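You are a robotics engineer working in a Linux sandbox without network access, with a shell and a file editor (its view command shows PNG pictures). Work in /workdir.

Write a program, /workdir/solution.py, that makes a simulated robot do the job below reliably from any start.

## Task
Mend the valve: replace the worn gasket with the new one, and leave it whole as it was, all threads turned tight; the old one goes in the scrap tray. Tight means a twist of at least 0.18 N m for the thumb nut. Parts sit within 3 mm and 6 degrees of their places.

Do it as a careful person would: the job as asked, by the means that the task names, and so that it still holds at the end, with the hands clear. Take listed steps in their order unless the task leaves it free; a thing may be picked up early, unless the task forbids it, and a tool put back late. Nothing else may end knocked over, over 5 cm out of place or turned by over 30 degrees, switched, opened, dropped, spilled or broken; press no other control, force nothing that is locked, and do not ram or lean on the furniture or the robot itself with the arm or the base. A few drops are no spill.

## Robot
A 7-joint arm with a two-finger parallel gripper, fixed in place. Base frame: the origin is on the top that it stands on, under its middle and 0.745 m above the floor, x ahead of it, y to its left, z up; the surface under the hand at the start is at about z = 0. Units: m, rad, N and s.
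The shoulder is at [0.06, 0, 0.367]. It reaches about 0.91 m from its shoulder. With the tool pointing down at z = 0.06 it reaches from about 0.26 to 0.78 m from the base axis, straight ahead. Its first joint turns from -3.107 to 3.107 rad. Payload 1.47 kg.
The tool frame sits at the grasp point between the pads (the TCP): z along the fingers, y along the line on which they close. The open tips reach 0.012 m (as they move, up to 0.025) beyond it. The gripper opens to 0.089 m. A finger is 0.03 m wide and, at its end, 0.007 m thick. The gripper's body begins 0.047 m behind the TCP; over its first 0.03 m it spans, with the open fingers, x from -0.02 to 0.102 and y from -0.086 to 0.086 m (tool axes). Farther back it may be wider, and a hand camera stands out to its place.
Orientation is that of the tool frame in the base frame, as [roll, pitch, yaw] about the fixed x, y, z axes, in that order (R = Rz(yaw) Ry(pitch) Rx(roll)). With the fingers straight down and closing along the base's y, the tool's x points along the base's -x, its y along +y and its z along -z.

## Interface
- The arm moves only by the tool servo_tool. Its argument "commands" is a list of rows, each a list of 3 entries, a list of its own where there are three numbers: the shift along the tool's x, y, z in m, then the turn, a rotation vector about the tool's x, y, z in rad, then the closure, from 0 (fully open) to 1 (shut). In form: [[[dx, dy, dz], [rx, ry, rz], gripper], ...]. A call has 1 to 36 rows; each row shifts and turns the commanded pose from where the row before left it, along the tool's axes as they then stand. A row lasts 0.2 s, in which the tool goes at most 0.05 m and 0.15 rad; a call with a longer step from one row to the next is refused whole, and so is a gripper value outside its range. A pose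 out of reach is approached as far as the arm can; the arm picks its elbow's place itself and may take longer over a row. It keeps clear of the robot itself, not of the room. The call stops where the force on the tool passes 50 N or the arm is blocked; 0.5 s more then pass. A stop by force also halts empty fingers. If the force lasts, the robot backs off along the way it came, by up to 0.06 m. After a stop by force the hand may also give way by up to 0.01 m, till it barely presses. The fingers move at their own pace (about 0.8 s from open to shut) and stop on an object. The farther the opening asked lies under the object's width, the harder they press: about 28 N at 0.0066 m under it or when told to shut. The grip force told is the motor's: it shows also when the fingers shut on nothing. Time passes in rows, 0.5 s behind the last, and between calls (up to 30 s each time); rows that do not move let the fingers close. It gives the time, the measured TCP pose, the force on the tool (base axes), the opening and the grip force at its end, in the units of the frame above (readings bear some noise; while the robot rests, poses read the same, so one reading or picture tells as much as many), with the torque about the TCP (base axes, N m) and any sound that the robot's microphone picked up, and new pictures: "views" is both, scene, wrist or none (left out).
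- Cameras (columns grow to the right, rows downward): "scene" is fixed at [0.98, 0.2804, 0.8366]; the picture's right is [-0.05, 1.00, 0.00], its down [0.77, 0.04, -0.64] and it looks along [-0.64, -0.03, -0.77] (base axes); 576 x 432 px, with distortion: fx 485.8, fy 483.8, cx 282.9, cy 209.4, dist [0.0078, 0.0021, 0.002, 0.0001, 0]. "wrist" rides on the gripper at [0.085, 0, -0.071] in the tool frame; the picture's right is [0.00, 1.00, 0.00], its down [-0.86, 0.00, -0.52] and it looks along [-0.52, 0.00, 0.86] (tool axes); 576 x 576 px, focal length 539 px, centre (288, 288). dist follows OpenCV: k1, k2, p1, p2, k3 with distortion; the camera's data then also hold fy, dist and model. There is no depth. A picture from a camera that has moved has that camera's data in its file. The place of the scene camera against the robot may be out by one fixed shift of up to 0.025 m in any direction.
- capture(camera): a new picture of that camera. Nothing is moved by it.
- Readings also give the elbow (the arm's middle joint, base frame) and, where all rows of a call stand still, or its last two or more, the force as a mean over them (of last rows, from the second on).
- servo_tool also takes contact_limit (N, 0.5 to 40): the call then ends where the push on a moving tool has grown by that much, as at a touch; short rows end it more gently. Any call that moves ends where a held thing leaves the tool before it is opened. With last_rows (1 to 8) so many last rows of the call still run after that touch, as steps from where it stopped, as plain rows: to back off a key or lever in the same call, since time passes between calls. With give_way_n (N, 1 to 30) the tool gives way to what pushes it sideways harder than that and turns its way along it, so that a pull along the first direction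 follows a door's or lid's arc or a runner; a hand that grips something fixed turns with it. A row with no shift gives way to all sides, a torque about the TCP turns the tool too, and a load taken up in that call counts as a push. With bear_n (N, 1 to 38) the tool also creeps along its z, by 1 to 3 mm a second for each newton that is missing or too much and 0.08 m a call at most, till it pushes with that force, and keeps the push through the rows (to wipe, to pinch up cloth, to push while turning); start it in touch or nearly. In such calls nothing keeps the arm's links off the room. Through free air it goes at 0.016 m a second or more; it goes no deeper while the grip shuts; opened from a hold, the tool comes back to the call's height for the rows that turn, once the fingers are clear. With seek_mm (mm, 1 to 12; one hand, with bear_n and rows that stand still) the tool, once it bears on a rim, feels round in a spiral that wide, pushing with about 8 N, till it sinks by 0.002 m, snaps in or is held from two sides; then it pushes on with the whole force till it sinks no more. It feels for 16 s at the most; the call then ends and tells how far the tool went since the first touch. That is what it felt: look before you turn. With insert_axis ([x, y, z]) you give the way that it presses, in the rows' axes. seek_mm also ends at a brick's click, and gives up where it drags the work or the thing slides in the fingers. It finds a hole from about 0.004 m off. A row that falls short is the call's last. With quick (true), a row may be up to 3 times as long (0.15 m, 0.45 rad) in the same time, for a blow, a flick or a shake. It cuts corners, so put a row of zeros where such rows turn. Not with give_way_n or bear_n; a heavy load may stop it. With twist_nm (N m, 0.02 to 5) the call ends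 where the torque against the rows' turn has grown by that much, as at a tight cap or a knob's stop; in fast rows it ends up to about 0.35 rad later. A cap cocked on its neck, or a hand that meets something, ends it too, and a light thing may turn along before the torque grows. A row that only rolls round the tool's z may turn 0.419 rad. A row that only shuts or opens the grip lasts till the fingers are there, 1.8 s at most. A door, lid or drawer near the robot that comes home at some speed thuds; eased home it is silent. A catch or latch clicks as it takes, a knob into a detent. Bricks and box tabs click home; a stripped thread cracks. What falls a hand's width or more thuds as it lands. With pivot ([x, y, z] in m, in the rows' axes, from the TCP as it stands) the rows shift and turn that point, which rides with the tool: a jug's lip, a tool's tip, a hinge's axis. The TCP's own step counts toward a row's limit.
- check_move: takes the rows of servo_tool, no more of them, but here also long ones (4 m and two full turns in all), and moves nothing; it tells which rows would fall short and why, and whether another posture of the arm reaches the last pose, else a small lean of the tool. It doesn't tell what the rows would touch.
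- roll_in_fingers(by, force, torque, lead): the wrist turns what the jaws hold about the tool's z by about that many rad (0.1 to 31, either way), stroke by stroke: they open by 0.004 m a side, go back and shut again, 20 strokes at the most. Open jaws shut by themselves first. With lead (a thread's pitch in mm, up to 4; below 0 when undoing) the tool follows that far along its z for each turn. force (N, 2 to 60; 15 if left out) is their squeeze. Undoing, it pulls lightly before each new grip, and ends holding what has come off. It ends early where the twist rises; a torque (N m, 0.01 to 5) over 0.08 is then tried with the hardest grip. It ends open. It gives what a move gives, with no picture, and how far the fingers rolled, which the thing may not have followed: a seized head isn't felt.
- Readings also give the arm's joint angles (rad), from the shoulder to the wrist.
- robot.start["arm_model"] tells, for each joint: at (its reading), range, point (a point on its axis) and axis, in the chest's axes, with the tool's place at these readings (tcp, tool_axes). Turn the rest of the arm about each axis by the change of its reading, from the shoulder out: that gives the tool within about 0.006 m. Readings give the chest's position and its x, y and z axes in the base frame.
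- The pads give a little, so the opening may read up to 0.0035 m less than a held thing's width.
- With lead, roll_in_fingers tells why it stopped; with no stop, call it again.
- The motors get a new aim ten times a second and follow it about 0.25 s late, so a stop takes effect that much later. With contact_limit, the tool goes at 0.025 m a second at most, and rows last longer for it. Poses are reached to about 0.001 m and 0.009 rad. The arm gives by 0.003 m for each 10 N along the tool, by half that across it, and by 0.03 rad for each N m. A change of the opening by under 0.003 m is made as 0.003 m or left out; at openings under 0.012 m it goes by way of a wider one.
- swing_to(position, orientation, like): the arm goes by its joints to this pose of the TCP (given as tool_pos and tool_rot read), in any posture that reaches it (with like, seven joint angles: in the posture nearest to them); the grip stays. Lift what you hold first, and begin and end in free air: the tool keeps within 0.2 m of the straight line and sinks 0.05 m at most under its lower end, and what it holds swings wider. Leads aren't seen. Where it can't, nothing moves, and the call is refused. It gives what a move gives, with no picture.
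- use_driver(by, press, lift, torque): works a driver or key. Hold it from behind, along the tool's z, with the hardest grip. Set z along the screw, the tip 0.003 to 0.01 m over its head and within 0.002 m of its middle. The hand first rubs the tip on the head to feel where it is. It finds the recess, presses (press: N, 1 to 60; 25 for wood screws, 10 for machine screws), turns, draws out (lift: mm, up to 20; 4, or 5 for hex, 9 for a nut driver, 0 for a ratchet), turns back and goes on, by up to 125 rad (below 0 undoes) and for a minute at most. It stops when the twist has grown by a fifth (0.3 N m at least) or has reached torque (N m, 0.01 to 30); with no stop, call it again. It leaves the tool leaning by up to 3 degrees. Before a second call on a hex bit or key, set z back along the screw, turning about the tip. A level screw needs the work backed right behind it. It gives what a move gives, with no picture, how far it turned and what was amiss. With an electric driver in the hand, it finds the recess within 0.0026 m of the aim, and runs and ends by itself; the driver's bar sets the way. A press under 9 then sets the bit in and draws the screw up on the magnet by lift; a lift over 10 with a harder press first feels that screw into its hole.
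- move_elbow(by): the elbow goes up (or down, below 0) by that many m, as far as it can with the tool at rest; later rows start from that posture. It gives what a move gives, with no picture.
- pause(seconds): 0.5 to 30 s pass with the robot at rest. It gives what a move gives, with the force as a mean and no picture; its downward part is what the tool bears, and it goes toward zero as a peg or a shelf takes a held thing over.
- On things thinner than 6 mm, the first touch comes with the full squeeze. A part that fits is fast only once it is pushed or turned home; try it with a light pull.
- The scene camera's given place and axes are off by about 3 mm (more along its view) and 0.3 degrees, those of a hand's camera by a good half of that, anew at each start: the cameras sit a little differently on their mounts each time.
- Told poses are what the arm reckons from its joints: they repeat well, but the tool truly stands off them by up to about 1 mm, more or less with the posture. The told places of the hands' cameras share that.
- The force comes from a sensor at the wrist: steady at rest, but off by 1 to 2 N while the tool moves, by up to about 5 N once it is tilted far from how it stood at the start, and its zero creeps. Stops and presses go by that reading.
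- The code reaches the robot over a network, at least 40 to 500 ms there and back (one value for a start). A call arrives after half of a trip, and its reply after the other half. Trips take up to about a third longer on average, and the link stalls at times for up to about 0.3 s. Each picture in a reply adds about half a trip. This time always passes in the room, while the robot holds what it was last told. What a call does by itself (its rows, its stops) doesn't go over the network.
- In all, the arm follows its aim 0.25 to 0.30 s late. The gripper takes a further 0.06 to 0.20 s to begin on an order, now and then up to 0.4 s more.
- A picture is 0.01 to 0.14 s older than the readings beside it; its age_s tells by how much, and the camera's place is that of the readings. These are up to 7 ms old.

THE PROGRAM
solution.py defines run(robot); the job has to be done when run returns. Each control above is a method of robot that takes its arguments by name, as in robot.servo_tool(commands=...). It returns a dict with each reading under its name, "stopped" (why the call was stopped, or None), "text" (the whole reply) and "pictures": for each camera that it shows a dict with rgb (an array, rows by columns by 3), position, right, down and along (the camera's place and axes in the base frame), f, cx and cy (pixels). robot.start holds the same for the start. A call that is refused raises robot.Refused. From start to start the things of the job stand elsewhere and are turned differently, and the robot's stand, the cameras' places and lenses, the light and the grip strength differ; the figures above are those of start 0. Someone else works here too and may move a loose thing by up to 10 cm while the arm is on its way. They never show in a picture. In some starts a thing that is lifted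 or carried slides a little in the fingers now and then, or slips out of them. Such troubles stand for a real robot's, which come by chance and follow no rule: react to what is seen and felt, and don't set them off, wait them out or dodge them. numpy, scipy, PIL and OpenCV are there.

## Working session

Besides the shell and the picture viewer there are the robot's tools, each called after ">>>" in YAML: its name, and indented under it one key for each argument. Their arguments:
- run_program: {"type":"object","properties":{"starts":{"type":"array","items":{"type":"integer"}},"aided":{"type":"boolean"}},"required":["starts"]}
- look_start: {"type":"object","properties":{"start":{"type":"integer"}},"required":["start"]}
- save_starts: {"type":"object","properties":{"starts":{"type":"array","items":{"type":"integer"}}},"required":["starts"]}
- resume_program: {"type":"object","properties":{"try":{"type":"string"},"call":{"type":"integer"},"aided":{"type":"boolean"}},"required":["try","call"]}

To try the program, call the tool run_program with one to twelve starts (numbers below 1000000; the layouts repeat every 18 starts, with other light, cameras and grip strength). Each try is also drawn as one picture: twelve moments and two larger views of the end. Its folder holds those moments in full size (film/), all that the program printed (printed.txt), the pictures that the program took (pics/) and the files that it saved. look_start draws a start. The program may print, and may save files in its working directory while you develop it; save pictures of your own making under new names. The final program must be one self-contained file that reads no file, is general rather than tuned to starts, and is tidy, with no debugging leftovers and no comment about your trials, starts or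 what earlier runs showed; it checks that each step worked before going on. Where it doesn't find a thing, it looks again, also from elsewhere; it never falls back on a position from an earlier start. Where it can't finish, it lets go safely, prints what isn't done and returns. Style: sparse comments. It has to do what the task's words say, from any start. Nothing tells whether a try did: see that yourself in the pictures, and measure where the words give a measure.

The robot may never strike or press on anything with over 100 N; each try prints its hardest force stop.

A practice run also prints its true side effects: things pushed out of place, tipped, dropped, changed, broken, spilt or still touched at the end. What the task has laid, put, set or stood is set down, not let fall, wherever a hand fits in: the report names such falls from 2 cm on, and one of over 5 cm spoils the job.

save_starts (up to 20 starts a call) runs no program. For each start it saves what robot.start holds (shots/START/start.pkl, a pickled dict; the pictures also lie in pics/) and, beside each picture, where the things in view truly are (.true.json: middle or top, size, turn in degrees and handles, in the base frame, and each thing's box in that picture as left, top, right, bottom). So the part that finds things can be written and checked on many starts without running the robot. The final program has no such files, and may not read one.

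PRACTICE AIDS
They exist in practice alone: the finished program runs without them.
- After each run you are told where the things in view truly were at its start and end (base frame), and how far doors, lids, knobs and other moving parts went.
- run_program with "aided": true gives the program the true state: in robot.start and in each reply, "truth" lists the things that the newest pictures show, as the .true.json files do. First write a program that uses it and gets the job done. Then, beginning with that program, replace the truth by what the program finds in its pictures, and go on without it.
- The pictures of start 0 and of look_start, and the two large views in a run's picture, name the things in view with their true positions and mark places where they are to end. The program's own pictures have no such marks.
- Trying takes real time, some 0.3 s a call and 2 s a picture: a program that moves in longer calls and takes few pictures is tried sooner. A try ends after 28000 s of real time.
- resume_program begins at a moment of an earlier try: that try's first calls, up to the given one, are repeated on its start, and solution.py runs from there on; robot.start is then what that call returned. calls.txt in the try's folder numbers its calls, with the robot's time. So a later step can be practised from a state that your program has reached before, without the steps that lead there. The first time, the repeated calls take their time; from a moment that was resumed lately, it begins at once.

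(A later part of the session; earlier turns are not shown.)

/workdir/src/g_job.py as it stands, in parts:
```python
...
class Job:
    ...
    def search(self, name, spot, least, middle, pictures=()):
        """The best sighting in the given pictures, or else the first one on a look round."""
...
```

>>> run_program:
  starts: [19,21,22,31,32,33,34,35,36,37,38,39]
  aided: true

```text
start 19: the program ran to its end; ended at 1102 s after 448 calls; force stops 0; side effects: none; picture: runs/029_start19/film.png
truly, at the start (base frame, m): new gasket middle [0.381, 0.471, 0.005], turned -51.0 degrees; valve rotor middle [0.223, 0.343, 0.106], turned 45.0 degrees; valve lid middle [0.213, 0.353, 0.1], turned 45.0 degrees; thumb nut middle [0.169, 0.397, 0.095], turned 45.0 degrees; thumb nut middle [0.203, 0.269, 0.096], turned 45.0 degrees; thumb nut middle [0.296, 0.363, 0.096], turned 45.0 degrees; valve handle middle [0.223, 0.343, 0.145], turned 45.0 degrees; valve scrap top [0.435, 0.647, 0.004], turned 45.0 degrees; leaflet middle [-0.058, 0.443, 0.133], turned 43.0 degrees
truly, at the end (base frame, m): valve rotor middle [0.222, 0.343, 0.106], turned 45.0 degrees; valve lid middle [0.213, 0.353, 0.1], turned 45.0 degrees; thumb nut middle [0.169, 0.397, 0.096], turned 174.0 degrees; thumb nut middle [0.203, 0.269, 0.096], turned 123.0 degrees; thumb nut middle [0.296, 0.363, 0.096], turned 109.0 degrees; valve handle middle [0.222, 0.343, 0.145], turned 45.0 degrees; worn gasket middle [0.439, 0.652, 0.009], turned 148.0 degrees; valve scrap top [0.435, 0.647, 0.004], turned 45.0 degrees; leaflet middle [-0.058, 0.443, 0.133], turned 43.0 degrees
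448 1101.8 END cpu 30 {'UNTWIST': 2}

start 21: the program ran to its end; ended at 1114 s after 439 calls; force stops 0; side effects: none; picture: runs/029_start21/film.png
truly, at the start (base frame, m): new gasket middle [0.386, 0.32, 0.005], turned -60.0 degrees; valve rotor middle [0.223, 0.272, 0.106], turned 45.0 degrees; valve lid middle [0.213, 0.282, 0.1], turned 45.0 degrees; thumb nut middle [0.169, 0.326, 0.095], turned 45.0 degrees; thumb nut middle [0.203, 0.199, 0.096], turned 45.0 degrees; thumb nut middle [0.296, 0.292, 0.096], turned 45.0 degrees; valve handle middle [0.223, 0.272, 0.145], turned 45.0 degrees; valve scrap top [0.435, 0.576, 0.004], turned 45.0 degrees
truly, at the end (base frame, m): valve rotor middle [0.223, 0.272, 0.106], turned 45.0 degrees; valve lid middle [0.214, 0.282, 0.1], turned 45.0 degrees; thumb nut middle [0.169, 0.326, 0.096], turned -118.0 degrees; thumb nut middle [0.203, 0.199, 0.096], turned 62.0 degrees; thumb nut middle [0.296, 0.292, 0.096], turned 64.0 degrees; valve handle middle [0.223, 0.272, 0.145], turned 45.0 degrees; worn gasket middle [0.436, 0.579, 0.009], turned 148.0 degrees; valve scrap top [0.435, 0.577, 0.004], turned 45.0 degrees; leaflet middle [-0.02, 0.464, 0.133], turned 31.0 degrees
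439 1114.0 END cpu 31 {'FIND': 1, 'UNTWIST': 1, 'out of reach': 4}

start 22: the program ran to its end; ended at 586 s after 239 calls; force stops 0; side effects: none; picture: runs/029_start22/film.png
truly, at the start (base frame, m): new gasket middle [0.459, 0.361, 0.005], turned 85.0 degrees; valve lid middle [0.248, 0.317, 0.1], turned 45.0 degrees; thumb nut middle [0.204, 0.361, 0.095], turned 45.0 degrees; thumb nut middle [0.238, 0.234, 0.096], turned 45.0 degrees; thumb nut middle [0.332, 0.327, 0.096], turned 45.0 degrees; valve handle middle [0.258, 0.308, 0.145], turned 45.0 degrees; valve scrap top [0.47, 0.612, 0.004], turned 45.0 degrees; leaflet middle [0.109, 0.6, 0.133], turned 48.0 degrees
truly, at the end (base frame, m): thumb nut middle [0.328, 0.157, 0.01], turned 84.0 degrees; valve handle middle [0.429, 0.257, 0.018], turned 60.0 degrees; worn gasket middle [0.258, 0.307, 0.059], turned 45.0 degrees
Stopped: the rotor is nowhere to be seen. Not done: lift the rotor out, put the worn gasket in the scrap tray, fit the new gasket, put the rotor back, put the lid back, do up nut 1, do up nut 2, do up nut 3, press the handle on.
237  586.2 END cpu 29 {'FIND': 1, 'UNTWIST': 2, 'DROP': 1}

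start 31: the program ran to its end; ended at 901 s after 434 calls; force stops 0; side effects: none; picture: runs/029_start31/film.png
truly, at the start (base frame, m): new gasket middle [0.419, 0.452, 0.005], turned 143.0 degrees; valve lid middle [0.248, 0.388, 0.1], turned 45.0 degrees; thumb nut middle [0.204, 0.432, 0.095], turned 45.0 degrees; thumb nut middle [0.238, 0.305, 0.096], turned 45.0 degrees; thumb nut middle [0.332, 0.398, 0.096], turned 45.0 degrees; valve handle middle [0.258, 0.378, 0.145], turned 45.0 degrees; valve scrap top [0.47, 0.682, 0.004], turned 45.0 degrees
truly, at the end (base frame, m): valve lid middle [0.249, 0.388, 0.1], turned 45.0 degrees; thumb nut middle [0.204, 0.432, 0.096], turned -166.0 degrees; thumb nut middle [0.238, 0.305, 0.096], turned 134.0 degrees; thumb nut middle [0.332, 0.398, 0.096], turned 67.0 degrees; valve handle middle [0.258, 0.378, 0.145], turned 45.0 degrees; worn gasket middle [0.473, 0.689, 0.009], turned 8.0 degrees; valve scrap top [0.47, 0.683, 0.004], turned 45.0 degrees; leaflet middle [0.058, 0.596, 0.133], turned 45.0 degrees
434  901.0 END cpu 29 {'UNTWIST': 1}

start 32: the program ran to its end; ended at 906 s after 416 calls; force stops 0; side effects: none; picture: runs/029_start32/film.png
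truly, at the start (base frame, m): new gasket middle [0.35, 0.426, 0.005], turned 151.0 degrees; valve lid middle [0.213, 0.282, 0.1], turned 45.0 degrees; thumb nut middle [0.169, 0.326, 0.095], turned 45.0 degrees; thumb nut middle [0.203, 0.199, 0.096], turned 45.0 degrees; thumb nut middle [0.296, 0.292, 0.096], turned 45.0 degrees; valve handle middle [0.223, 0.272, 0.145], turned 45.0 degrees; valve scrap top [0.435, 0.576, 0.004], turned 45.0 degrees; leaflet middle [0.026, 0.416, 0.133], turned 36.0 degrees; scrap tray middle [0.435, 0.576, 0.011], turned 45.0 degrees
truly, at the end (base frame, m): valve rotor middle [0.223, 0.273, 0.106], turned 45.0 degrees; valve lid middle [0.213, 0.283, 0.1], turned 45.0 degrees; thumb nut middle [0.169, 0.326, 0.096], turned 18.0 degrees; thumb nut middle [0.203, 0.199, 0.096], turned 59.0 degrees; thumb nut middle [0.286, 0.285, 0.098], turned 94.0 degrees; valve handle middle [0.293, 0.514, 0.018], turned 80.0 degrees; worn gasket middle [0.437, 0.581, 0.009], turned 148.0 degrees; valve scrap top [0.435, 0.577, 0.004], turned 45.0 degrees; leaflet middle [0.026, 0.416, 0.133], turned 36.0 degrees
Stopped: a pose is out of reach. Not done: do up nut 3, press the handle on.
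416  906.1 END cpu 30 {'FIND': 4, 'UNTWIST': 1, 'out of reach': 4}

start 33: the program ran to its end; ended at 971 s after 430 calls; force stops 0; side effects: none; picture: runs/029_start33/film.png
truly, at the start (base frame, m): new gasket middle [0.687, -0.006, 0.005], turned -159.0 degrees; valve lid middle [0.5, 0.099, 0.1], turned 0.0 degrees; thumb nut middle [0.5, 0.161, 0.095], turned 0.0 degrees; thumb nut middle [0.434, 0.047, 0.096], turned 0.0 degrees; thumb nut middle [0.566, 0.047, 0.096], turned 0.0 degrees; valve handle middle [0.5, 0.085, 0.145], turned 0.0 degrees; valve scrap top [0.865, 0.15, 0.004], turned 0.0 degrees
truly, at the end (base frame, m): valve lid middle [0.5, 0.099, 0.1], turned 0.0 degrees; thumb nut middle [0.5, 0.161, 0.096], turned -160.0 degrees; thumb nut middle [0.434, 0.047, 0.096], turned -175.0 degrees; thumb nut middle [0.566, 0.047, 0.096], turned -20.0 degrees; valve handle middle [0.5, 0.085, 0.145], turned 0.0 degrees; worn gasket middle [0.869, 0.152, 0.009], turned 20.0 degrees; valve scrap top [0.865, 0.15, 0.004], turned 0.0 degrees; leaflet middle [0.632, 0.429, 0.133], turned 6.0 degrees
430  970.7 END cpu 30 {}

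start 34: the program ran to its end; ended at 926 s after 438 calls; force stops 0; side effects: none; picture: runs/029_start34/film.png
truly, at the start (base frame, m): new gasket middle [0.377, 0.343, 0.005], turned -36.0 degrees; valve rotor middle [0.187, 0.308, 0.106], turned 45.0 degrees; valve lid middle [0.178, 0.317, 0.1], turned 45.0 degrees; thumb nut middle [0.134, 0.361, 0.095], turned 45.0 degrees; thumb nut middle [0.168, 0.234, 0.096], turned 45.0 degrees; thumb nut middle [0.261, 0.327, 0.096], turned 45.0 degrees; valve handle middle [0.187, 0.308, 0.145], turned 45.0 degrees; valve scrap top [0.4, 0.612, 0.004], turned 45.0 degrees
truly, at the end (base frame, m): valve rotor middle [0.187, 0.307, 0.106], turned 44.0 degrees; valve lid middle [0.178, 0.317, 0.1], turned 45.0 degrees; thumb nut middle [0.134, 0.361, 0.096], turned 10.0 degrees; thumb nut middle [0.168, 0.234, 0.096], turned 64.0 degrees; thumb nut middle [0.261, 0.327, 0.096], turned 72.0 degrees; valve handle middle [0.187, 0.307, 0.145], turned 45.0 degrees; worn gasket middle [0.402, 0.615, 0.009], turned -32.0 degrees; valve scrap top [0.4, 0.612, 0.004], turned 45.0 degrees; leaflet middle [-0.014, 0.456, 0.133], turned 36.0 degrees
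438  925.8 END cpu 30 {'UNTWIST': 1, 'out of reach': 2}

start 35: the program ran to its end; ended at 992 s after 441 calls; force stops 0; side effects: none; picture: runs/029_start35/film.png
truly, at the start (base frame, m): new gasket middle [0.294, 0.215, 0.005], turned -46.0 degrees; valve lid middle [0.178, 0.317, 0.1], turned 45.0 degrees; thumb nut middle [0.134, 0.361, 0.095], turned 45.0 degrees; thumb nut middle [0.168, 0.234, 0.096], turned 45.0 degrees; thumb nut middle [0.261, 0.327, 0.096], turned 45.0 degrees; valve handle middle [0.187, 0.308, 0.145], turned 45.0 degrees; valve scrap top [0.4, 0.612, 0.004], turned 45.0 degrees
truly, at the end (base frame, m): valve lid middle [0.178, 0.317, 0.1], turned 44.0 degrees; thumb nut middle [0.134, 0.361, 0.096], turned -27.0 degrees; thumb nut middle [0.168, 0.234, 0.096], turned 104.0 degrees; thumb nut middle [0.261, 0.327, 0.096], turned 71.0 degrees; valve handle middle [0.188, 0.308, 0.145], turned 45.0 degrees; worn gasket middle [0.402, 0.618, 0.009], turned -72.0 degrees; valve scrap top [0.4, 0.612, 0.004], turned 45.0 degrees; leaflet middle [-0.032, 0.427, 0.133], turned 43.0 degrees
441  991.6 END cpu 29 {'FIND': 1, 'UNTWIST': 1}

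start 36: the program ran to its end; ended at 978 s after 429 calls; force stops 0; side effects: none; picture: runs/029_start36/film.png
truly, at the start (base frame, m): new gasket middle [0.493, 0.31, 0.005], turned -9.0 degrees; valve lid middle [0.319, 0.317, 0.1], turned 45.0 degrees; thumb nut middle [0.275, 0.361, 0.095], turned 45.0 degrees; thumb nut middle [0.309, 0.234, 0.096], turned 45.0 degrees; thumb nut middle [0.402, 0.327, 0.096], turned 45.0 degrees; valve handle middle [0.329, 0.308, 0.145], turned 45.0 degrees; valve scrap top [0.627, 0.421, 0.004], turned -52.0 degrees
truly, at the end (base frame, m): valve lid middle [0.319, 0.318, 0.1], turned 45.0 degrees; thumb nut middle [0.275, 0.361, 0.096], turned -124.0 degrees; thumb nut middle [0.309, 0.234, 0.096], turned 124.0 degrees; thumb nut middle [0.402, 0.327, 0.096], turned -24.0 degrees; valve handle middle [0.329, 0.308, 0.145], turned 45.0 degrees; worn gasket middle [0.626, 0.422, 0.009], turned -24.0 degrees; valve scrap top [0.627, 0.422, 0.004], turned -52.0 degrees; leaflet middle [0.194, 0.542, 0.133], turned 30.0 degrees; scrap tray middle [0.627, 0.422, 0.011], turned -52.0 degrees
429  977.6 END cpu 29 {}

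start 37: the program crashed; ended at 1079 s after 468 calls; force stops 0; side effects: none; picture: runs/029_start37/film.png
truly, at the start (base frame, m): new gasket middle [0.381, 0.471, 0.005], turned -51.0 degrees; valve lid middle [0.213, 0.353, 0.1], turned 45.0 degrees; thumb nut middle [0.169, 0.397, 0.095], turned 45.0 degrees; thumb nut middle [0.296, 0.363, 0.096], turned 45.0 degrees; valve handle middle [0.223, 0.343, 0.145], turned 45.0 degrees; valve scrap top [0.435, 0.647, 0.004], turned 45.0 degrees
truly, at the end (base frame, m): valve lid middle [0.214, 0.352, 0.1], turned 45.0 degrees; thumb nut middle [0.169, 0.397, 0.096], turned 112.0 degrees; thumb nut middle [0.203, 0.269, 0.096], turned 93.0 degrees; thumb nut middle [0.296, 0.363, 0.096], turned -120.0 degrees; valve handle middle [0.224, 0.343, 0.146], turned 45.0 degrees; worn gasket middle [0.438, 0.652, 0.009], turned 148.0 degrees; valve scrap top [0.435, 0.647, 0.004], turned 45.0 degrees; leaflet middle [-0.058, 0.443, 0.133], turned 43.0 degrees; scrap tray middle [0.435, 0.647, 0.011], turned 45.0 degrees
Traceback (most recent call last):
  File "solution.py", line 1249, in run
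    _run(_Robot(robot))
    ~~~~^^^^^^^^^^^^^^^
  File "solution.py", line 1164, in run
    steps[0][1]()
    ~~~~~~~~~~~^^
  File "solution.py", line 1133, in snap_on
    arm.glide(raised(top, -0.004), 3)
    ~~~~~~~~~^^^^^^^^^^^^^^^^^^^^^^^^
  File "solution.py", line 641, in glide
    if self.follow(poses, contact_limit=limit):
       ~~~~~~~~~~~^^^^^^^^^^^^^^^^^^^^^^^^^^^^
  File "solution.py", line 612, in follow
    self.now = self.robot.servo_tool(commands=[row(a, b, self.opening) for a, b in zip(some, some[1:])], **guards)
               ~~~~~~~~~~~~~~~~~~~~~^^^^^^^^^^^^^^^^^^^^^^^^^^^^^^^^^^^^^^^^^^^^^^^^^^^^^^^^^^^^^^^^^^^^^^^^^^^^^^
  File "solution.py", line 1193, in call
    o = f(**kw)
Refused: row 1 steps farther than a row can; nothing moved

start 38: the program ran to its end; ended at 967 s after 432 calls; force stops 0; side effects: none; picture: runs/029_start38/film.png
truly, at the start (base frame, m): new gasket middle [0.266, 0.534, 0.005], turned 135.0 degrees; valve lid middle [0.213, 0.353, 0.1], turned 45.0 degrees; thumb nut middle [0.169, 0.397, 0.095], turned 45.0 degrees; thumb nut middle [0.203, 0.269, 0.096], turned 45.0 degrees; thumb nut middle [0.296, 0.363, 0.096], turned 45.0 degrees; valve handle middle [0.223, 0.343, 0.145], turned 45.0 degrees; valve scrap top [0.435, 0.647, 0.004], turned 45.0 degrees; leaflet middle [-0.054, 0.562, 0.133], turned 51.0 degrees
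truly, at the end (base frame, m): valve lid middle [0.214, 0.352, 0.1], turned 45.0 degrees; thumb nut middle [0.169, 0.397, 0.096], turned 172.0 degrees; thumb nut middle [0.203, 0.269, 0.096], turned 128.0 degrees; thumb nut middle [0.296, 0.363, 0.096], turned 22.0 degrees; valve handle middle [0.223, 0.343, 0.145], turned 47.0 degrees; worn gasket middle [0.438, 0.65, 0.009], turned 148.0 degrees; valve scrap top [0.435, 0.647, 0.004], turned 45.0 degrees; leaflet middle [-0.054, 0.562, 0.133], turned 51.0 degrees
432  967.4 END cpu 30 {'UNTWIST': 1}

start 39: the program ran to its end; ended at 1012 s after 428 calls; force stops 0; side effects: none; picture: runs/029_start39/film.png
truly, at the start (base frame, m): new gasket middle [0.386, 0.32, 0.005], turned -60.0 degrees; valve lid middle [0.213, 0.282, 0.1], turned 45.0 degrees; thumb nut middle [0.169, 0.326, 0.095], turned 45.0 degrees; thumb nut middle [0.203, 0.199, 0.096], turned 45.0 degrees; thumb nut middle [0.296, 0.292, 0.096], turned 45.0 degrees; valve handle middle [0.223, 0.272, 0.145], turned 45.0 degrees; valve scrap top [0.435, 0.576, 0.004], turned 45.0 degrees; leaflet middle [-0.02, 0.464, 0.133], turned 31.0 degrees
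truly, at the end (base frame, m): valve lid middle [0.213, 0.283, 0.1], turned 45.0 degrees; thumb nut middle [0.169, 0.326, 0.096], turned 156.0 degrees; thumb nut middle [0.203, 0.199, 0.096], turned -172.0 degrees; thumb nut middle [0.296, 0.292, 0.096], turned 67.0 degrees; valve handle middle [0.223, 0.272, 0.145], turned 45.0 degrees; worn gasket middle [0.437, 0.58, 0.009], turned 107.0 degrees; valve scrap top [0.435, 0.577, 0.004], turned 45.0 degrees; leaflet middle [-0.02, 0.464, 0.133], turned 31.0 degrees
428 1012.4 END cpu 29 {'UNTWIST': 1, 'out of reach': 4}
```

```bash
cd /workdir; echo "== 22"; grep -B5 -A4 -m1 'RAISE DROP' runs/029_start22/log.txt | cut -c1-420; echo == 32; grep -B22 -A6 -m1 'FIND thumb' runs/029_start32/log.txt | cut -c1-230; echo == 37; tail -16 runs/029_start37/log.txt | cut -c1-250
```

```text
== 22
173  475.8     at [1.   0.37 0.22 0.05 0.  ] [-0.12 -0.4   1.12  2.55  0.49  0.83 -0.42]
174  475.8   see rotor #30 [0.82] shift 1.3 [259.0, 309.2, 63.8] [0.0, -0.0, 46.3] | true [0.258, 0.308, 0.106] yaw 45.0 tilt 0 err [1.0, 1.2, 0.3] dyaw 1.3
176  478.3   see rotor #31 [0.85] shift 0.5 [258.8, 308.8, 64.2] [0.0, -0.0, 46.2] | true [0.258, 0.308, 0.106] yaw 45.0 tilt 0 err [0.8, 0.8, 0.7] dyaw 1.2
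179  483.9   hand rotor #32 [0.87, 0.86] chg [-0.7, 0.5, -0.4] [0.1, 0.2, -0.5] w 0.0172 27.7 | true [0.258, 0.308, 0.106] yaw 45.0 tilt 0 err [0.5, 0.9, 0.4] dyaw 0.7
182  490.5     servo_tool {} z 0.2017 F [0.2, -0.2, 0.4] T -0.01 w 0.0 [] stopped in row 6: the held thing left the tool; cp is now the measured one
182  490.5 RAISE DROPPED it slipped out of the fingers
182  490.5    seen scene [('new gasket', [0.459, 0.361, 0.005], 84.0, 0), ('valve rotor', [0.476, 0.419, 0.03], 168.0, 123), ('valve spring', [0.474, 0.431, 0.02], -175.0, 124), ('thrust washer', [0.47, 0.443, 0.015], -169.0, 124), ('valve lid', [0.309, 0.509, 0.02], 40.0, 0), ('thumb nut', [0.458, 0.474, 0.01], 167.0, 0), ('thumb nut', [0.188, 0.458, 0.01], 80.0, 0), ('thumb nut', [0.328, 0.157, 0.01], 84.0, 0), ('v
182  490.5    seen wrist [('new gasket', [0.459, 0.361, 0.005], 84.0, 0), ('valve rotor', [0.476, 0.419, 0.03], 168.0, 123), ('valve spring', [0.474, 0.431, 0.02], -175.0, 124), ('thrust washer', [0.47, 0.443, 0.015], -169.0, 124), ('valve lid', [0.309, 0.509, 0.02], 40.0, 0), ('thumb nut', [0.458, 0.474, 0.01], 167.0, 0), ('thumb nut', [0.188, 0.458, 0.01], 80.0, 0), ('thumb nut', [0.328, 0.157, 0.01], 84.0, 0), ('v
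182  490.5 FIND rotor
185  497.2 UNTWIST [-0.963, -0.162, 1.798, 2.047, 0.246, 0.733, -0.175] [ 0.88  0.55  0.35  0.   -0.    0.33 -0.  ]
== 32
256  562.2     servo_tool {'contact_limit': 4} z 0.1297 F [0.4, 0.6, -1.5] T 0.02 w 0.0481 [] stopped in row 2: touch; cp now lies on the row's line, as far along as the tool got
256  562.2   put True [223.2, 274.1, 80.4] [0.1, -0.2, 44.6] home [222.7, 273.3, 80.0] [0.0, -0.1, 44.7] q [0.937, -0.051, 0.098, 2.798, 0.009, 0.389, -0.017]
259  565.0   see lid #54 [0.79] shift 0.4 [223.1, 274.0, 80.1] [0.1, -0.2, 44.8] | true [0.213, 0.283, 0.1] yaw 45.0 tilt 0 err [0.2, 0.8, 0.1] dyaw -0.2
259  565.0 CARRY thumb nut
262  571.9     at [ 1.23  0.67  0.09 -0.01 -0.  ] [ 1.14  1.01  0.14  1.21 -0.15  0.94  0.08]
263  571.9   see thumb nut #55 [0.88] shift 0.8 [282.4, 633.3, 0.2] [-0.1, 0.0, -80.1] | true [0.283, 0.632, 0.01] yaw 141.0 tilt 0 err [-0.6, 1.3, -0.3] dyaw 0.0
265  573.7   see thumb nut #56 [0.8] shift 0.2 [282.3, 633.2, 0.1] [-0.1, 0.0, -80.1] | true [0.283, 0.632, 0.01] yaw 141.0 tilt 0 err [-0.7, 1.2, -0.4] dyaw 0.0
268  577.5   hand thumb nut #57 [0.64, 0.65] chg [-0.3, -0.4, -0.3] [-0.0, 0.0, 0.0] w 0.0243 27.9 | true [0.282, 0.633, 0.01] yaw 141.0 tilt 0 err [-0.1, 0.5, -0.6] dyaw 0.0
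272  587.5     at [ 1.25  0.34  0.14 -2.04 -0.  ] [ 1.27 -0.02 -0.02  2.71 -0.    0.44  2.04]
273  587.5   hand thumb nut #58 [0.87, 0.88] chg [1.3, -1.1, 0.3] [-0.1, -0.2, -0.0] w 0.0243 28.0 | true [0.168, 0.327, 0.115] yaw 25.0 tilt 0 err [0.4, 1.3, 0.1] dyaw 0.0
275  591.4     servo_tool {'contact_limit': 4} z 0.1265 F [0.5, 0.5, -0.2] T 0.01 w 0.0243 [] stopped in row 9: touch; cp now lies on the row's line, as far along as the tool got
275  591.4   put True [168.8, 327.3, 92.3] [0.1, 0.2, 164.8] home [169.0, 326.9, 86.2] [-0.0, -0.0, 44.8] q [1.265, 0.033, -0.017, 2.705, -0.012, 0.405, 2.044]
278  594.2   see thumb nut #59 [0.93] shift 0.6 [169.0, 326.7, 92.4] [0.1, 0.2, 164.8] | true [0.169, 0.326, 0.102] yaw 24.0 tilt 0 err [0.0, 0.8, -0.1] dyaw 0.0
281  597.7     at [ 1.25  0.34  0.18 -2.04  0.  ] [ 1.25 -0.16  0.    2.68 -0.01  0.62  2.05]
282  597.7   see thumb nut #60 [1.0] shift 0.1 [169.0, 326.7, 92.5] [0.1, 0.2, 164.8] | true [0.169, 0.326, 0.102] yaw 24.0 tilt 0 err [-0.1, 0.7, -0.0] dyaw 0.0
284  599.5   see thumb nut #61 [0.91] shift 0.4 [169.2, 327.0, 92.4] [0.1, 0.2, 164.8] | true [0.169, 0.326, 0.102] yaw 24.0 tilt 0 err [0.1, 1.0, -0.1] dyaw 0.0
303  674.4     servo_tool {'twist_nm': 0.18} z 0.1202 F [-0.2, -2.8, 4.2] T -0.08 w 0.0251 [] stopped in row 10: the torque grew by the amount asked; cp is now the measured one
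309  682.1   tighten True [0.12, 0.03, 0.17, 0.21, 0.3, 0.3] z 0.0002 w 0.024
311  685.1 CARRY thumb nut
314  691.7     at [0.55 0.33 0.09 0.42 0.  ] [ 0.25  0.15  0.26  2.74 -0.14  0.26 -0.32]
315  691.7   see thumb nut #62 [0.85] shift 0.3 [342.9, 173.5, 0.3] [0.0, 0.1, -79.7] | true [0.343, 0.173, 0.01] yaw 81.0 tilt 0 err [-0.1, 0.4, -0.2] dyaw 0.0
317  693.5   see thumb nut #63 [0.0] shift inf [342.9, 173.5, 0.3] [0.0, 0.1, -79.7] | true [0.426, 0.213, 0.01] yaw 81.0 tilt 0 err [-83.1, -39.6, -0.2] dyaw 0.0
317  693.5 FIND thumb nut
319  698.5     at [0.55 0.46 0.32 0.   0.05] [ 0.16 -0.05  0.39  2.13  0.02  1.01 -0.02]
320  698.5   found [424.9, 213.4, 0.1] [0.0, -0.0, -79.7] | true [0.426, 0.213, 0.01] yaw 81.0 tilt 0 err [-1.1, 0.4, -0.4] dyaw 0.0
322  703.9     at [0.53 0.42 0.09 0.7  0.  ] [ 0.24  0.35  0.26  2.42 -0.23  0.4  -0.54]
323  703.9   see thumb nut #65 [0.9] shift 1.0 [425.8, 213.2, -0.2] [0.0, -0.0, -79.7] | true [0.426, 0.213, 0.01] yaw 81.0 tilt 0 err [-0.2, 0.2, -0.7] dyaw 0.0
325  705.6   see thumb nut #66 [0.83] shift 0.5 [425.4, 213.3, -0.4] [0.0, -0.0, -79.7] | true [0.426, 0.213, 0.01] yaw 81.0 tilt 0 err [-0.6, 0.3, -0.9] dyaw 0.0
328  709.5   hand thumb nut #67 [0.6, 0.59] chg [0.3, 0.2, 0.2] [-0.0, -0.1, -0.0] w 0.0257 27.9 | true [0.426, 0.212, 0.01] yaw 81.0 tilt 0 err [-0.3, 1.2, -0.6] dyaw 0.0
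== 37
438 1031.1   see handle #82 [0.88] shift 0.7 [503.2, 453.4, 0.5] [-0.0, -0.2, 39.9] | true [0.503, 0.453, 0.018] yaw 40.0 tilt 0 err [0.2, 0.4, 0.0] dyaw -0.1
440 1033.4   see handle #83 [0.87] shift 0.2 [503.2, 453.2, 0.4] [-0.0, -0.2, 40.0] | true [0.503, 0.453, 0.018] yaw 40.0 tilt 0 err [0.2, 0.2, -0.1] dyaw -0.0
443 1039.0   hand handle #84 [0.83, 0.86] chg [-0.0, -0.3, -0.2] [-0.0, 0.2, -0.1] w 0.0299 27.9 | true [0.504, 0.453, 0.018] yaw 40.0 tilt 0 err [-0.6, 0.1, 0.1] dyaw -0.1
447 1048.2     at [ 1.13  0.38  0.19 -0.34  0.  ] [ 0.74 -0.08  0.4   2.56  0.04  0.64  0.3 ]
448 1048.2   hand handle #85 [0.71, 0.72] chg [0.1, -0.2, 0.4] [-0.0, 0.4, 0.3] w 0.0299 28.1 | true [0.224, 0.343, 0.175] yaw 45.0 tilt 0 err [-0.6, -0.4, 0.9] dyaw 0.7
450 1052.6     servo_tool {'contact_limit': 4} z 0.179 F [-0.4, -0.2, 0.1] T 0.0 w 0.0299 [] stopped in row 8: touch; cp now lies on the row's line, as far along as the tool got
451 1054.4     servo_tool {'contact_limit': 8} z 0.1788 F [-0.4, 0.0, -0.1] T -0.01 w 0.0299 [] stopped in row 5: touch; cp now lies on the row's line, as far along as the tool got
453 1055.9   hand handle #86 [0.7, 0.75] chg [-1.1, -0.0, -0.4] [-0.1, 2.4, 0.2] w 0.0299 28.5 | true [0.223, 0.343, 0.175] yaw 45.0 tilt 1 err [0.1, -0.7, 0.4] dyaw 0.3
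455 1060.2     servo_tool {'contact_limit': 4} z 0.1794 F [-0.4, -0.5, 0.6] T -0.01 w 0.0299 [] stopped in row 8: touch; cp now lies on the row's line, as far along as the tool got
456 1062.3     servo_tool {'contact_limit': 8} z 0.1781 F [-0.2, -0.2, 0.1] T 0.0 w 0.0299 [] stopped in row 6: touch; cp now lies on the row's line, as far along as the tool got
458 1063.8   hand handle #87 [0.66, 0.81] chg [-0.7, -0.1, 1.3] [-0.4, 6.2, -0.1] w 0.0299 28.3 | true [0.224, 0.344, 0.175] yaw 45.0 tilt 6 err [0.3, -0.1, 1.6] dyaw 0.2
460 1068.2     servo_tool {'contact_limit': 4} z 0.1789 F [-0.1, 0.0, 0.0] T -0.01 w 0.0299 [] stopped in row 8: touch; cp now lies on the row's line, as far along as the tool got
461 1072.6     servo_tool {'contact_limit': 8} z 0.1616 F [-1.0, -0.9, 1.2] T 0.0 w 0.0299 [] stopped in row 16: touch; cp now lies on the row's line, as far along as the tool got
461 1072.6   put True [224.4, 343.3, 129.8] [0.0, -0.1, 45.4] home [223.4, 342.7, 128.6] [0.1, -0.0, 45.4] q [0.705, -0.054, 0.438, 2.712, -0.079, 0.326, 0.431]
464 1075.9   see handle #88 [0.92] shift 0.8 [223.6, 343.2, 129.5] [0.0, -0.1, 45.6] | true [0.224, 0.343, 0.146] yaw 45.0 tilt 0 err [-0.4, 0.1, 1.0] dyaw 0.6
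466 1078.2 END cpu 31
```

```bash
cd /workdir && cat > slides.py <<'EOF'
import glob, re, sys, numpy as np
for f in sorted(sum((glob.glob(f'runs/{int(r):03d}_*/log.txt') for r in sys.argv[1:]), [])):
    for l in open(f):
        m = re.search(r'hand (.*?) #(\d+) (\[.*?\]) chg (\[.*?\]) (\[.*?\]) w (\S+)', l)
        if m:
            q, d, a = (np.array(eval(m.group(k))) for k in (3, 4, 5))
            t = re.search(r'tilt (\d+) err (\[.*?\]) dyaw (\S+)', l)
            e = np.abs(eval(t.group(2))).max() if t else 0
            if np.abs(d).max() > 2.2 or np.abs(a).max() > 2.5 or q.max() < 0.45 or e > 2.6:
                print(f[5:16], l.strip()[:11], m.group(1), '#' + m.group(2), q, d, a, m.group(6), t and t.groups())
EOF
python3 slides.py 28 29
```

```text
028_start18 70  192.2   thumb nut #17 [0.76 0.83] [ 1.8 -0.1 -2.3] [-0.2 -1.2 -0. ] 0.0243 ('0', '[-0.3, -1.3, -0.7]', '0.0')
028_start18 107  299.2  thumb nut #21 [0.67 0.82] [ 1.9 -0.2 -3. ] [ 0.  -1.3 -0. ] 0.026 ('4', '[-0.1, -0.9, -0.7]', '0.0')
028_start20 107  278.7  thumb nut #21 [0.68 0.67] [-2.3  0.6 -1.5] [0.1 0.2 0. ] 0.0244 ('0', '[0.8, 1.7, 0.5]', '0.0')
028_start27 243  553.2  new gasket #44 [0.37 0.65] [-0.9 -1.5  5.3] [-7.4  7.7  0.5] 0.0073 ('11', '[1.6, -0.6, -0.3]', '0.0')
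029_start22 34   84.2   handle #13 [0.77 0.79] [-0.1  0.3  0.4] [-0.1  0.3 -5.4] 0.0296 ('0', '[0.4, 1.3, 0.8]', '0.6')
029_start33 163  422.1  lid #29 [0.6  0.58] [-0.6  0.5 -0.7] [0.  0.3 3.7] 0.0476 ('0', '[-1.3, -0.4, -0.5]', '-0.3')
029_start37 160  430.4  lid #29 [0.61 0.59] [-0.8  0.7 -0.5] [ 0.1 -0.1  4.8] 0.0475 ('0', '[-0.2, 0.4, -0.1]', '-0.4')
029_start37 458 1063.8  handle #87 [0.66 0.81] [-0.7 -0.1  1.3] [-0.4  6.2 -0.1] 0.0299 ('6', '[0.3, -0.1, 1.6]', '0.2')
029_start38 367  820.0  thumb nut #71 [0.43 0.41] [0.5 0.7 0.3] [ 0.  -0.2 -0. ] 0.0244 ('0', '[-0.1, 0.1, -0.7]', '0.0')
029_start39 107  284.0  thumb nut #21 [0.5  0.63] [ 1.9 -2.4 -4.1] [-1.1 -1.5 -0. ] 0.0239 ('3', '[-1.3, -1.6, -0.8]', '0.0')
```

```bash
cd /workdir && grep -n 'CARRY thumb' runs/029_start32/log.txt | tail -2; tail -42 runs/029_start32/log.txt | cut -c1-215
```

```text
115:311  685.1 CARRY thumb nut
136:371  817.6 CARRY thumb nut
332  717.4     at [ 0.95  0.25  0.14  0.1  -0.  ] [ 0.52 -0.39  0.57  3.02  0.44  0.5  -0.39]
333  717.4   hand thumb nut #68 [0.59, 0.59] chg [0.3, -0.0, 0.2] [-0.1, -0.1, 0.0] w 0.0257 28.3 | true [0.203, 0.198, 0.116] yaw 72.0 tilt 0 err [-0.4, 0.4, -0.2] dyaw 0.0
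335  721.3     servo_tool {'contact_limit': 4} z 0.1256 F [0.1, 0.2, -0.2] T 0.01 w 0.0251 [] stopped in row 9: touch; cp now lies on the row's line, as far along as the tool got
335  721.3   put True [203.2, 199.7, 91.9] [0.2, -0.0, -90.0] home [203.0, 199.5, 86.1] [-0.0, 0.1, 44.8] q [0.503, -0.304, 0.585, 3.028, 0.438, 0.398, -0.389]
338  724.3   see thumb nut #69 [0.92] shift 0.3 [203.1, 199.5, 91.9] [0.2, -0.0, -90.0] | true [0.203, 0.199, 0.102] yaw 73.0 tilt 0 err [0.0, 0.5, -0.6] dyaw 0.0
341  727.8     at [0.95 0.25 0.18 0.1  0.  ] [ 0.54 -0.61  0.5   2.98  0.42  0.75 -0.39]
342  727.8   see thumb nut #70 [0.92] shift 0.3 [203.0, 199.1, 91.8] [0.2, -0.0, -90.0] | true [0.203, 0.199, 0.102] yaw 73.0 tilt 0 err [-0.0, 0.1, -0.7] dyaw 0.0
344  729.7   see thumb nut #71 [0.86] shift 0.4 [202.9, 199.5, 91.7] [0.2, -0.0, -90.0] | true [0.203, 0.199, 0.102] yaw 73.0 tilt 0 err [-0.2, 0.5, -0.8] dyaw 0.0
363  807.0     servo_tool {'twist_nm': 0.18} z 0.1192 F [1.5, 0.4, -0.3] T -0.05 w 0.0251 [] stopped in row 13: the torque grew by the amount asked; cp is now the measured one
369  814.7   tighten True [0.01, 0.1, 0.19, 0.26, 0.28, 0.27] z -0.0004 w 0.024
371  817.6 CARRY thumb nut
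374  825.2     at [ 1.27  0.62  0.09 -1.71  0.  ] [ 1.08  0.84  0.24  1.54 -0.25  0.8   1.86]
375  825.2   see thumb nut #72 [0.94] shift 0.2 [242.7, 593.2, 0.3] [0.1, -0.0, -160.1] | true [0.243, 0.592, 0.01] yaw 43.0 tilt 0 err [-0.3, 1.3, -0.2] dyaw 0.0
377  826.9   see thumb nut #73 [0.93] shift 0.2 [242.7, 593.1, 0.4] [0.1, -0.0, -160.1] | true [0.243, 0.592, 0.01] yaw 43.0 tilt 0 err [-0.3, 1.1, -0.1] dyaw 0.0
380  830.6   hand thumb nut #74 [0.86, 0.87] chg [-0.5, -1.4, 1.0] [-0.3, -0.2, 0.0] w 0.024 27.7 | true [0.243, 0.593, 0.01] yaw 43.0 tilt 0 err [0.1, 1.1, -0.2] dyaw 0.0
384  839.0     at [ 0.89  0.38  0.14 -0.63 -0.  ] [ 0.61  0.08  0.28  2.59 -0.06  0.48  0.68]
385  839.0   hand thumb nut #75 [0.89, 0.89] chg [-0.3, 0.7, 0.2] [-0.2, -0.2, -0.0] w 0.024 28.6 | true [0.297, 0.292, 0.116] yaw 82.0 tilt 0 err [-0.0, 1.0, 0.4] dyaw 0.0
387  842.7     servo_tool {'contact_limit': 4} z 0.1278 F [0.3, 0.3, -0.1] T 0.02 w 0.024 [] stopped in row 8: touch; cp now lies on the row's line, as far along as the tool got
387  842.7   put True [297.1, 292.9, 94.5] [-0.0, -0.2, -120.3] home [296.6, 292.8, 86.6] [0.0, 0.2, 44.8] q [0.607, 0.117, 0.272, 2.592, -0.086, 0.438, 0.703]
390  845.7   see thumb nut #76 [0.26] shift inf [297.1, 292.9, 94.5] [-0.0, -0.2, -120.3] | true [0.286, 0.285, 0.098] yaw 94.0 tilt 52 err [11.1, 8.0, 6.0] dyaw 0.0
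392  848.2     at [ 0.89  0.38  0.19 -0.63 -0.  ] [ 0.6  -0.06  0.29  2.56  0.03  0.65  0.61]
393  848.2   see thumb nut #77 [0.28] shift inf [297.1, 292.9, 94.5] [-0.0, -0.2, -120.3] | true [0.286, 0.285, 0.098] yaw 94.0 tilt 52 err [11.1, 8.0, 6.0] dyaw 0.0
393  848.2 FIND thumb nut
395  852.8     at [0.89 0.49 0.33 0.   0.12] [ 0.64 -0.04  0.25  2.11  0.01  0.95 -0.01]
396  852.8   found [96.8, 299.4, -0.3] [0.0, -0.0, -120.3] | true [0.169, 0.326, 0.096] yaw 18.0 tilt 0 err [-72.2, -26.6, -86.8] dyaw 0.0
398  862.0     at [ 1.45  0.3   0.09  1.95 -0.  ] [ 1.11  0.08  0.31  2.84 -0.11  0.22 -1.87]
399  862.0   see thumb nut #79 [0.0] shift inf [96.8, 299.4, -0.3] [0.0, -0.0, -120.3] | true [0.169, 0.326, 0.096] yaw 18.0 tilt 0 err [-72.2, -26.6, -86.8] dyaw 0.0
399  862.0 FIND thumb nut
401  869.4     at [1.45 0.45 0.32 0.   0.  ] [ 0.78 -0.08  0.65  2.13  0.06  1.07 -0.04]
402  869.4   found [324.5, 213.6, 0.4] [0.0, -0.0, -120.3] | true [0.286, 0.285, 0.098] yaw 94.0 tilt 52 err [38.5, -71.4, -88.1] dyaw 0.0
404  877.1     at [ 0.68  0.34  0.09 -1.21 -0.  ] [ 0.27  0.17  0.36  2.71 -0.21  0.28  1.36]
405  877.1   see thumb nut #81 [0.0] shift inf [324.5, 213.6, 0.4] [0.0, -0.0, -120.3] | true [0.286, 0.285, 0.098] yaw 94.0 tilt 52 err [38.5, -71.4, -88.1] dyaw 0.0
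405  877.1 FIND thumb nut
407  883.4     at [0.68 0.47 0.32 0.   0.06] [ 0.37 -0.04  0.3   2.12  0.02  1.   -0.02]
408  883.4   found [125.1, 156.2, 0.4] [0.0, -0.0, -120.3] | true [0.203, 0.199, 0.096] yaw 59.0 tilt 0 err [-77.9, -42.8, -86.1] dyaw 0.0
410  890.9     servo_tool {} z 0.1474 F [0.3, 0.4, -0.3] T 0.01 w 0.0383 ['out of reach, approached as far as the arm can: row 6 (row 6: joint 2, 4 at its end (1 is at the shoulder); short by 0.012 m and 0.0 rad)'] 
410  890.9 RAISE CRAMPED a pose is out of reach
410  890.9 UNTWIST [1.97, -2.021, -1.525, 3.161, -1.515, 2.023, 1.473] [ 1.18  0.17  0.15 -0.66 -0.   -0.    0.  ]
413  898.4 SWING [1.04, -0.291, -0.005, 2.363, -0.002, 1.068, 0.005]
415  904.1     servo_tool {} z 0.1464 F [0.4, 0.3, -0.1] T 0.01 w 0.0383 ['out of reach, approached as far as the arm can: row 6 (row 6: joint 2, 4 at its end (1 is at the shoulder); short by 0.012 m and 0.0 rad)'] 
415  904.1 RAISE CRAMPED a pose is out of reach
416  906.1 END cpu 30
```

```bash
cd /workdir && cat > puts.py <<'EOF'
import glob, re, sys, numpy as np, collections
D = collections.defaultdict(list); E = collections.defaultdict(list); TW = []
for f in sorted(sum((glob.glob(f'runs/{int(r):03d}_*/log.txt') for r in sys.argv[1:]), [])):
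    name = None; last = None
    for l in open(f):
        if 'CARRY' in l: name = l.split('CARRY ')[1].strip()
        m = re.search(r'put (\w+) (\[.*?\]) (\[.*?\]) home (\[.*?\])', l)
        if m:
            p, h = np.array(eval(m.group(2))), np.array(eval(m.group(4)))
            on = np.hypot(*(p - h)[:2]) < 10
            D[name, on].append(round(p[2] - h[2] * on, 1))
        m = re.search(r'see (.*?) #.*err (\[.*?\])', l)
        if m and 'inf' not in l: E[m.group(1)].append(eval(m.group(2)))
        m = re.search(r'tighten (\w+) (\[.*?\]) z (\S+)', l)
        if m: TW.append((m.group(1), eval(m.group(2)), m.group(3)))
for k, v in D.items(): print(k, np.array(sorted(v)).tolist())
for k, v in E.items(): print(k, np.round(np.mean(v, 0), 2), np.round(np.std(v, 0), 2))
print('final twists', sorted(t[1][-1] for t in TW)); print('steps', sorted(len(t[1]) for t in TW)); print([t for t in TW if t[0] != 'True' or len(t[1]) > 10]); print(sorted(float(t[2]) * 1000 for t in TW))
EOF
python3 puts.py 28 29
```

```text
('handle', np.False_) [-0.0, 0.0, 0.2, 0.3, 0.4, 0.5, 0.7, 0.7, 0.7, 0.8, 0.8, 0.8, 0.8, 0.8, 0.9, 0.9, 1.0, 1.0, 1.3, 1.3, 1.5]
('thumb nut', np.False_) [-3.8, -0.5, -0.3, -0.3, -0.3, -0.3, -0.2, -0.2, -0.1, -0.1, 0.0, -0.0, 0.1, 0.1, 0.1, 0.1, 0.1, 0.1, 0.1, 0.1, 0.2, 0.2, 0.2, 0.3, 0.3, 0.3, 0.3, 0.4, 0.4, 0.4, 0.4, 0.4, 0.4, 0.4, 0.4, 0.4, 0.5, 0.5, 0.5, 0.5, 0.5, 0.5, 0.6, 0.6, 0.6, 0.6, 0.6, 0.6, 0.6, 0.7, 0.7, 0.7, 0.7, 0.8, 0.8, 0.8, 0.8, 1.0, 1.0, 1.0, 1.5, 1.5, 1.7]
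('lid', np.False_) [-0.5, -0.3, -0.3, -0.3, -0.2, -0.1, -0.1, -0.1, -0.0, 0.0, 0.1, 0.1, 0.1, 0.2, 0.2, 0.2, 0.2, 0.3, 0.3, 0.7, 0.7]
('rotor', np.False_) [-0.3, -0.3, -0.1, -0.0, 0.1, 0.2, 0.2, 0.3, 0.4, 0.4, 0.4, 0.5, 0.5, 0.7, 0.7, 0.7, 0.9, 0.9, 1.9]
('worn gasket', np.False_) [3.3, 3.4, 3.4, 3.6, 3.6, 3.6, 3.7, 3.9, 3.9, 4.0, 4.0, 4.1, 4.1, 4.2, 4.2, 4.3, 4.6, 5.1]
('new gasket', np.True_) [-0.7, -0.5, -0.5, -0.2, -0.2, -0.1, -0.1, 0.0, 0.1, 0.1, 0.1, 0.1, 0.2, 0.2, 0.3, 0.3, 0.4, 1.2]
('rotor', np.True_) [-0.7, -0.6, -0.5, -0.4, -0.4, -0.3, -0.3, -0.3, -0.3, -0.3, -0.2, -0.1, 0.0, 0.0, 0.3, 0.5, 0.5, 0.6]
('lid', np.True_) [-0.3, -0.2, -0.1, -0.1, 0.0, 0.1, 0.1, 0.1, 0.1, 0.2, 0.2, 0.2, 0.3, 0.3, 0.3, 0.4, 0.5, 0.5]
('thumb nut', np.True_) [5.3, 5.5, 5.6, 5.6, 5.6, 5.7, 5.7, 5.7, 5.7, 5.7, 5.7, 5.7, 5.7, 5.8, 5.8, 5.8, 5.8, 5.9, 5.9, 6.0, 6.0, 6.0, 6.0, 6.1, 6.1, 6.1, 6.1, 6.1, 6.1, 6.1, 6.1, 6.2, 6.2, 6.2, 6.2, 6.3, 6.3, 6.3, 6.3, 6.4, 6.4, 6.4, 6.5, 6.6, 6.6, 6.7, 6.8, 6.9, 7.1, 7.1, 7.2, 7.7, 7.9, 7.9]
('handle', np.True_) [0.5, 0.7, 0.7, 0.8, 0.9, 0.9, 1.0, 1.1, 1.1, 1.1, 1.1, 1.1, 1.2, 1.2, 1.4, 1.4, 1.7]
handle [-0.17 -0.25  0.51] [0.78 0.65 0.57]
thumb nut [-0.06 -0.21 -0.  ] [0.75 0.84 0.64]
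lid [-0.13  0.14  0.1 ] [0.84 0.77 0.27]
rotor [-0.04 -0.04  0.24] [0.87 0.87 0.35]
worn gasket [-0.21 -0.26 -0.78] [0.85 0.71 0.31]
new gasket [-0.12  0.01 -0.57] [0.69 0.66 0.39]
final twists [0.27, 0.27, 0.28, 0.28, 0.28, 0.28, 0.28, 0.29, 0.29, 0.3, 0.3, 0.3, 0.3, 0.3, 0.3, 0.3, 0.31, 0.31, 0.32, 0.32, 0.33, 0.34, 0.34, 0.34, 0.34, 0.35, 0.36, 0.36, 0.36, 0.36, 0.37, 0.37, 0.37, 0.38, 0.38, 0.38, 0.38, 0.38, 0.39, 0.39, 0.4, 0.41, 0.41, 0.42, 0.42, 0.42, 0.43, 0.44, 0.45, 0.46, 0.46, 0.48, 0.49]
steps [2, 2, 2, 2, 2, 2, 2, 2, 2, 2, 2, 2, 2, 2, 2, 2, 2, 2, 3, 3, 3, 3, 3, 3, 3, 3, 3, 4, 4, 4, 4, 4, 4, 4, 4, 4, 4, 5, 5, 6, 6, 7, 7, 7, 7, 8, 8, 8, 8, 9, 9, 10, 10]
[]
[-0.9, -0.4, -0.3, -0.3, -0.2, -0.2, -0.1, -0.1, -0.1, -0.1, 0.0, -0.0, -0.0, 0.0, -0.0, 0.0, 0.0, 0.1, 0.1, 0.1, 0.1, 0.2, 0.2, 0.2, 0.2, 0.2, 0.2, 0.2, 0.2, 0.3, 0.3, 0.3, 0.3, 0.3, 0.3, 0.4, 0.4, 0.4, 0.4, 0.5, 0.5, 0.5, 0.5, 0.5, 0.5, 0.5, 0.5, 0.5, 0.5, 0.6, 0.6, 0.7, 0.9]
```

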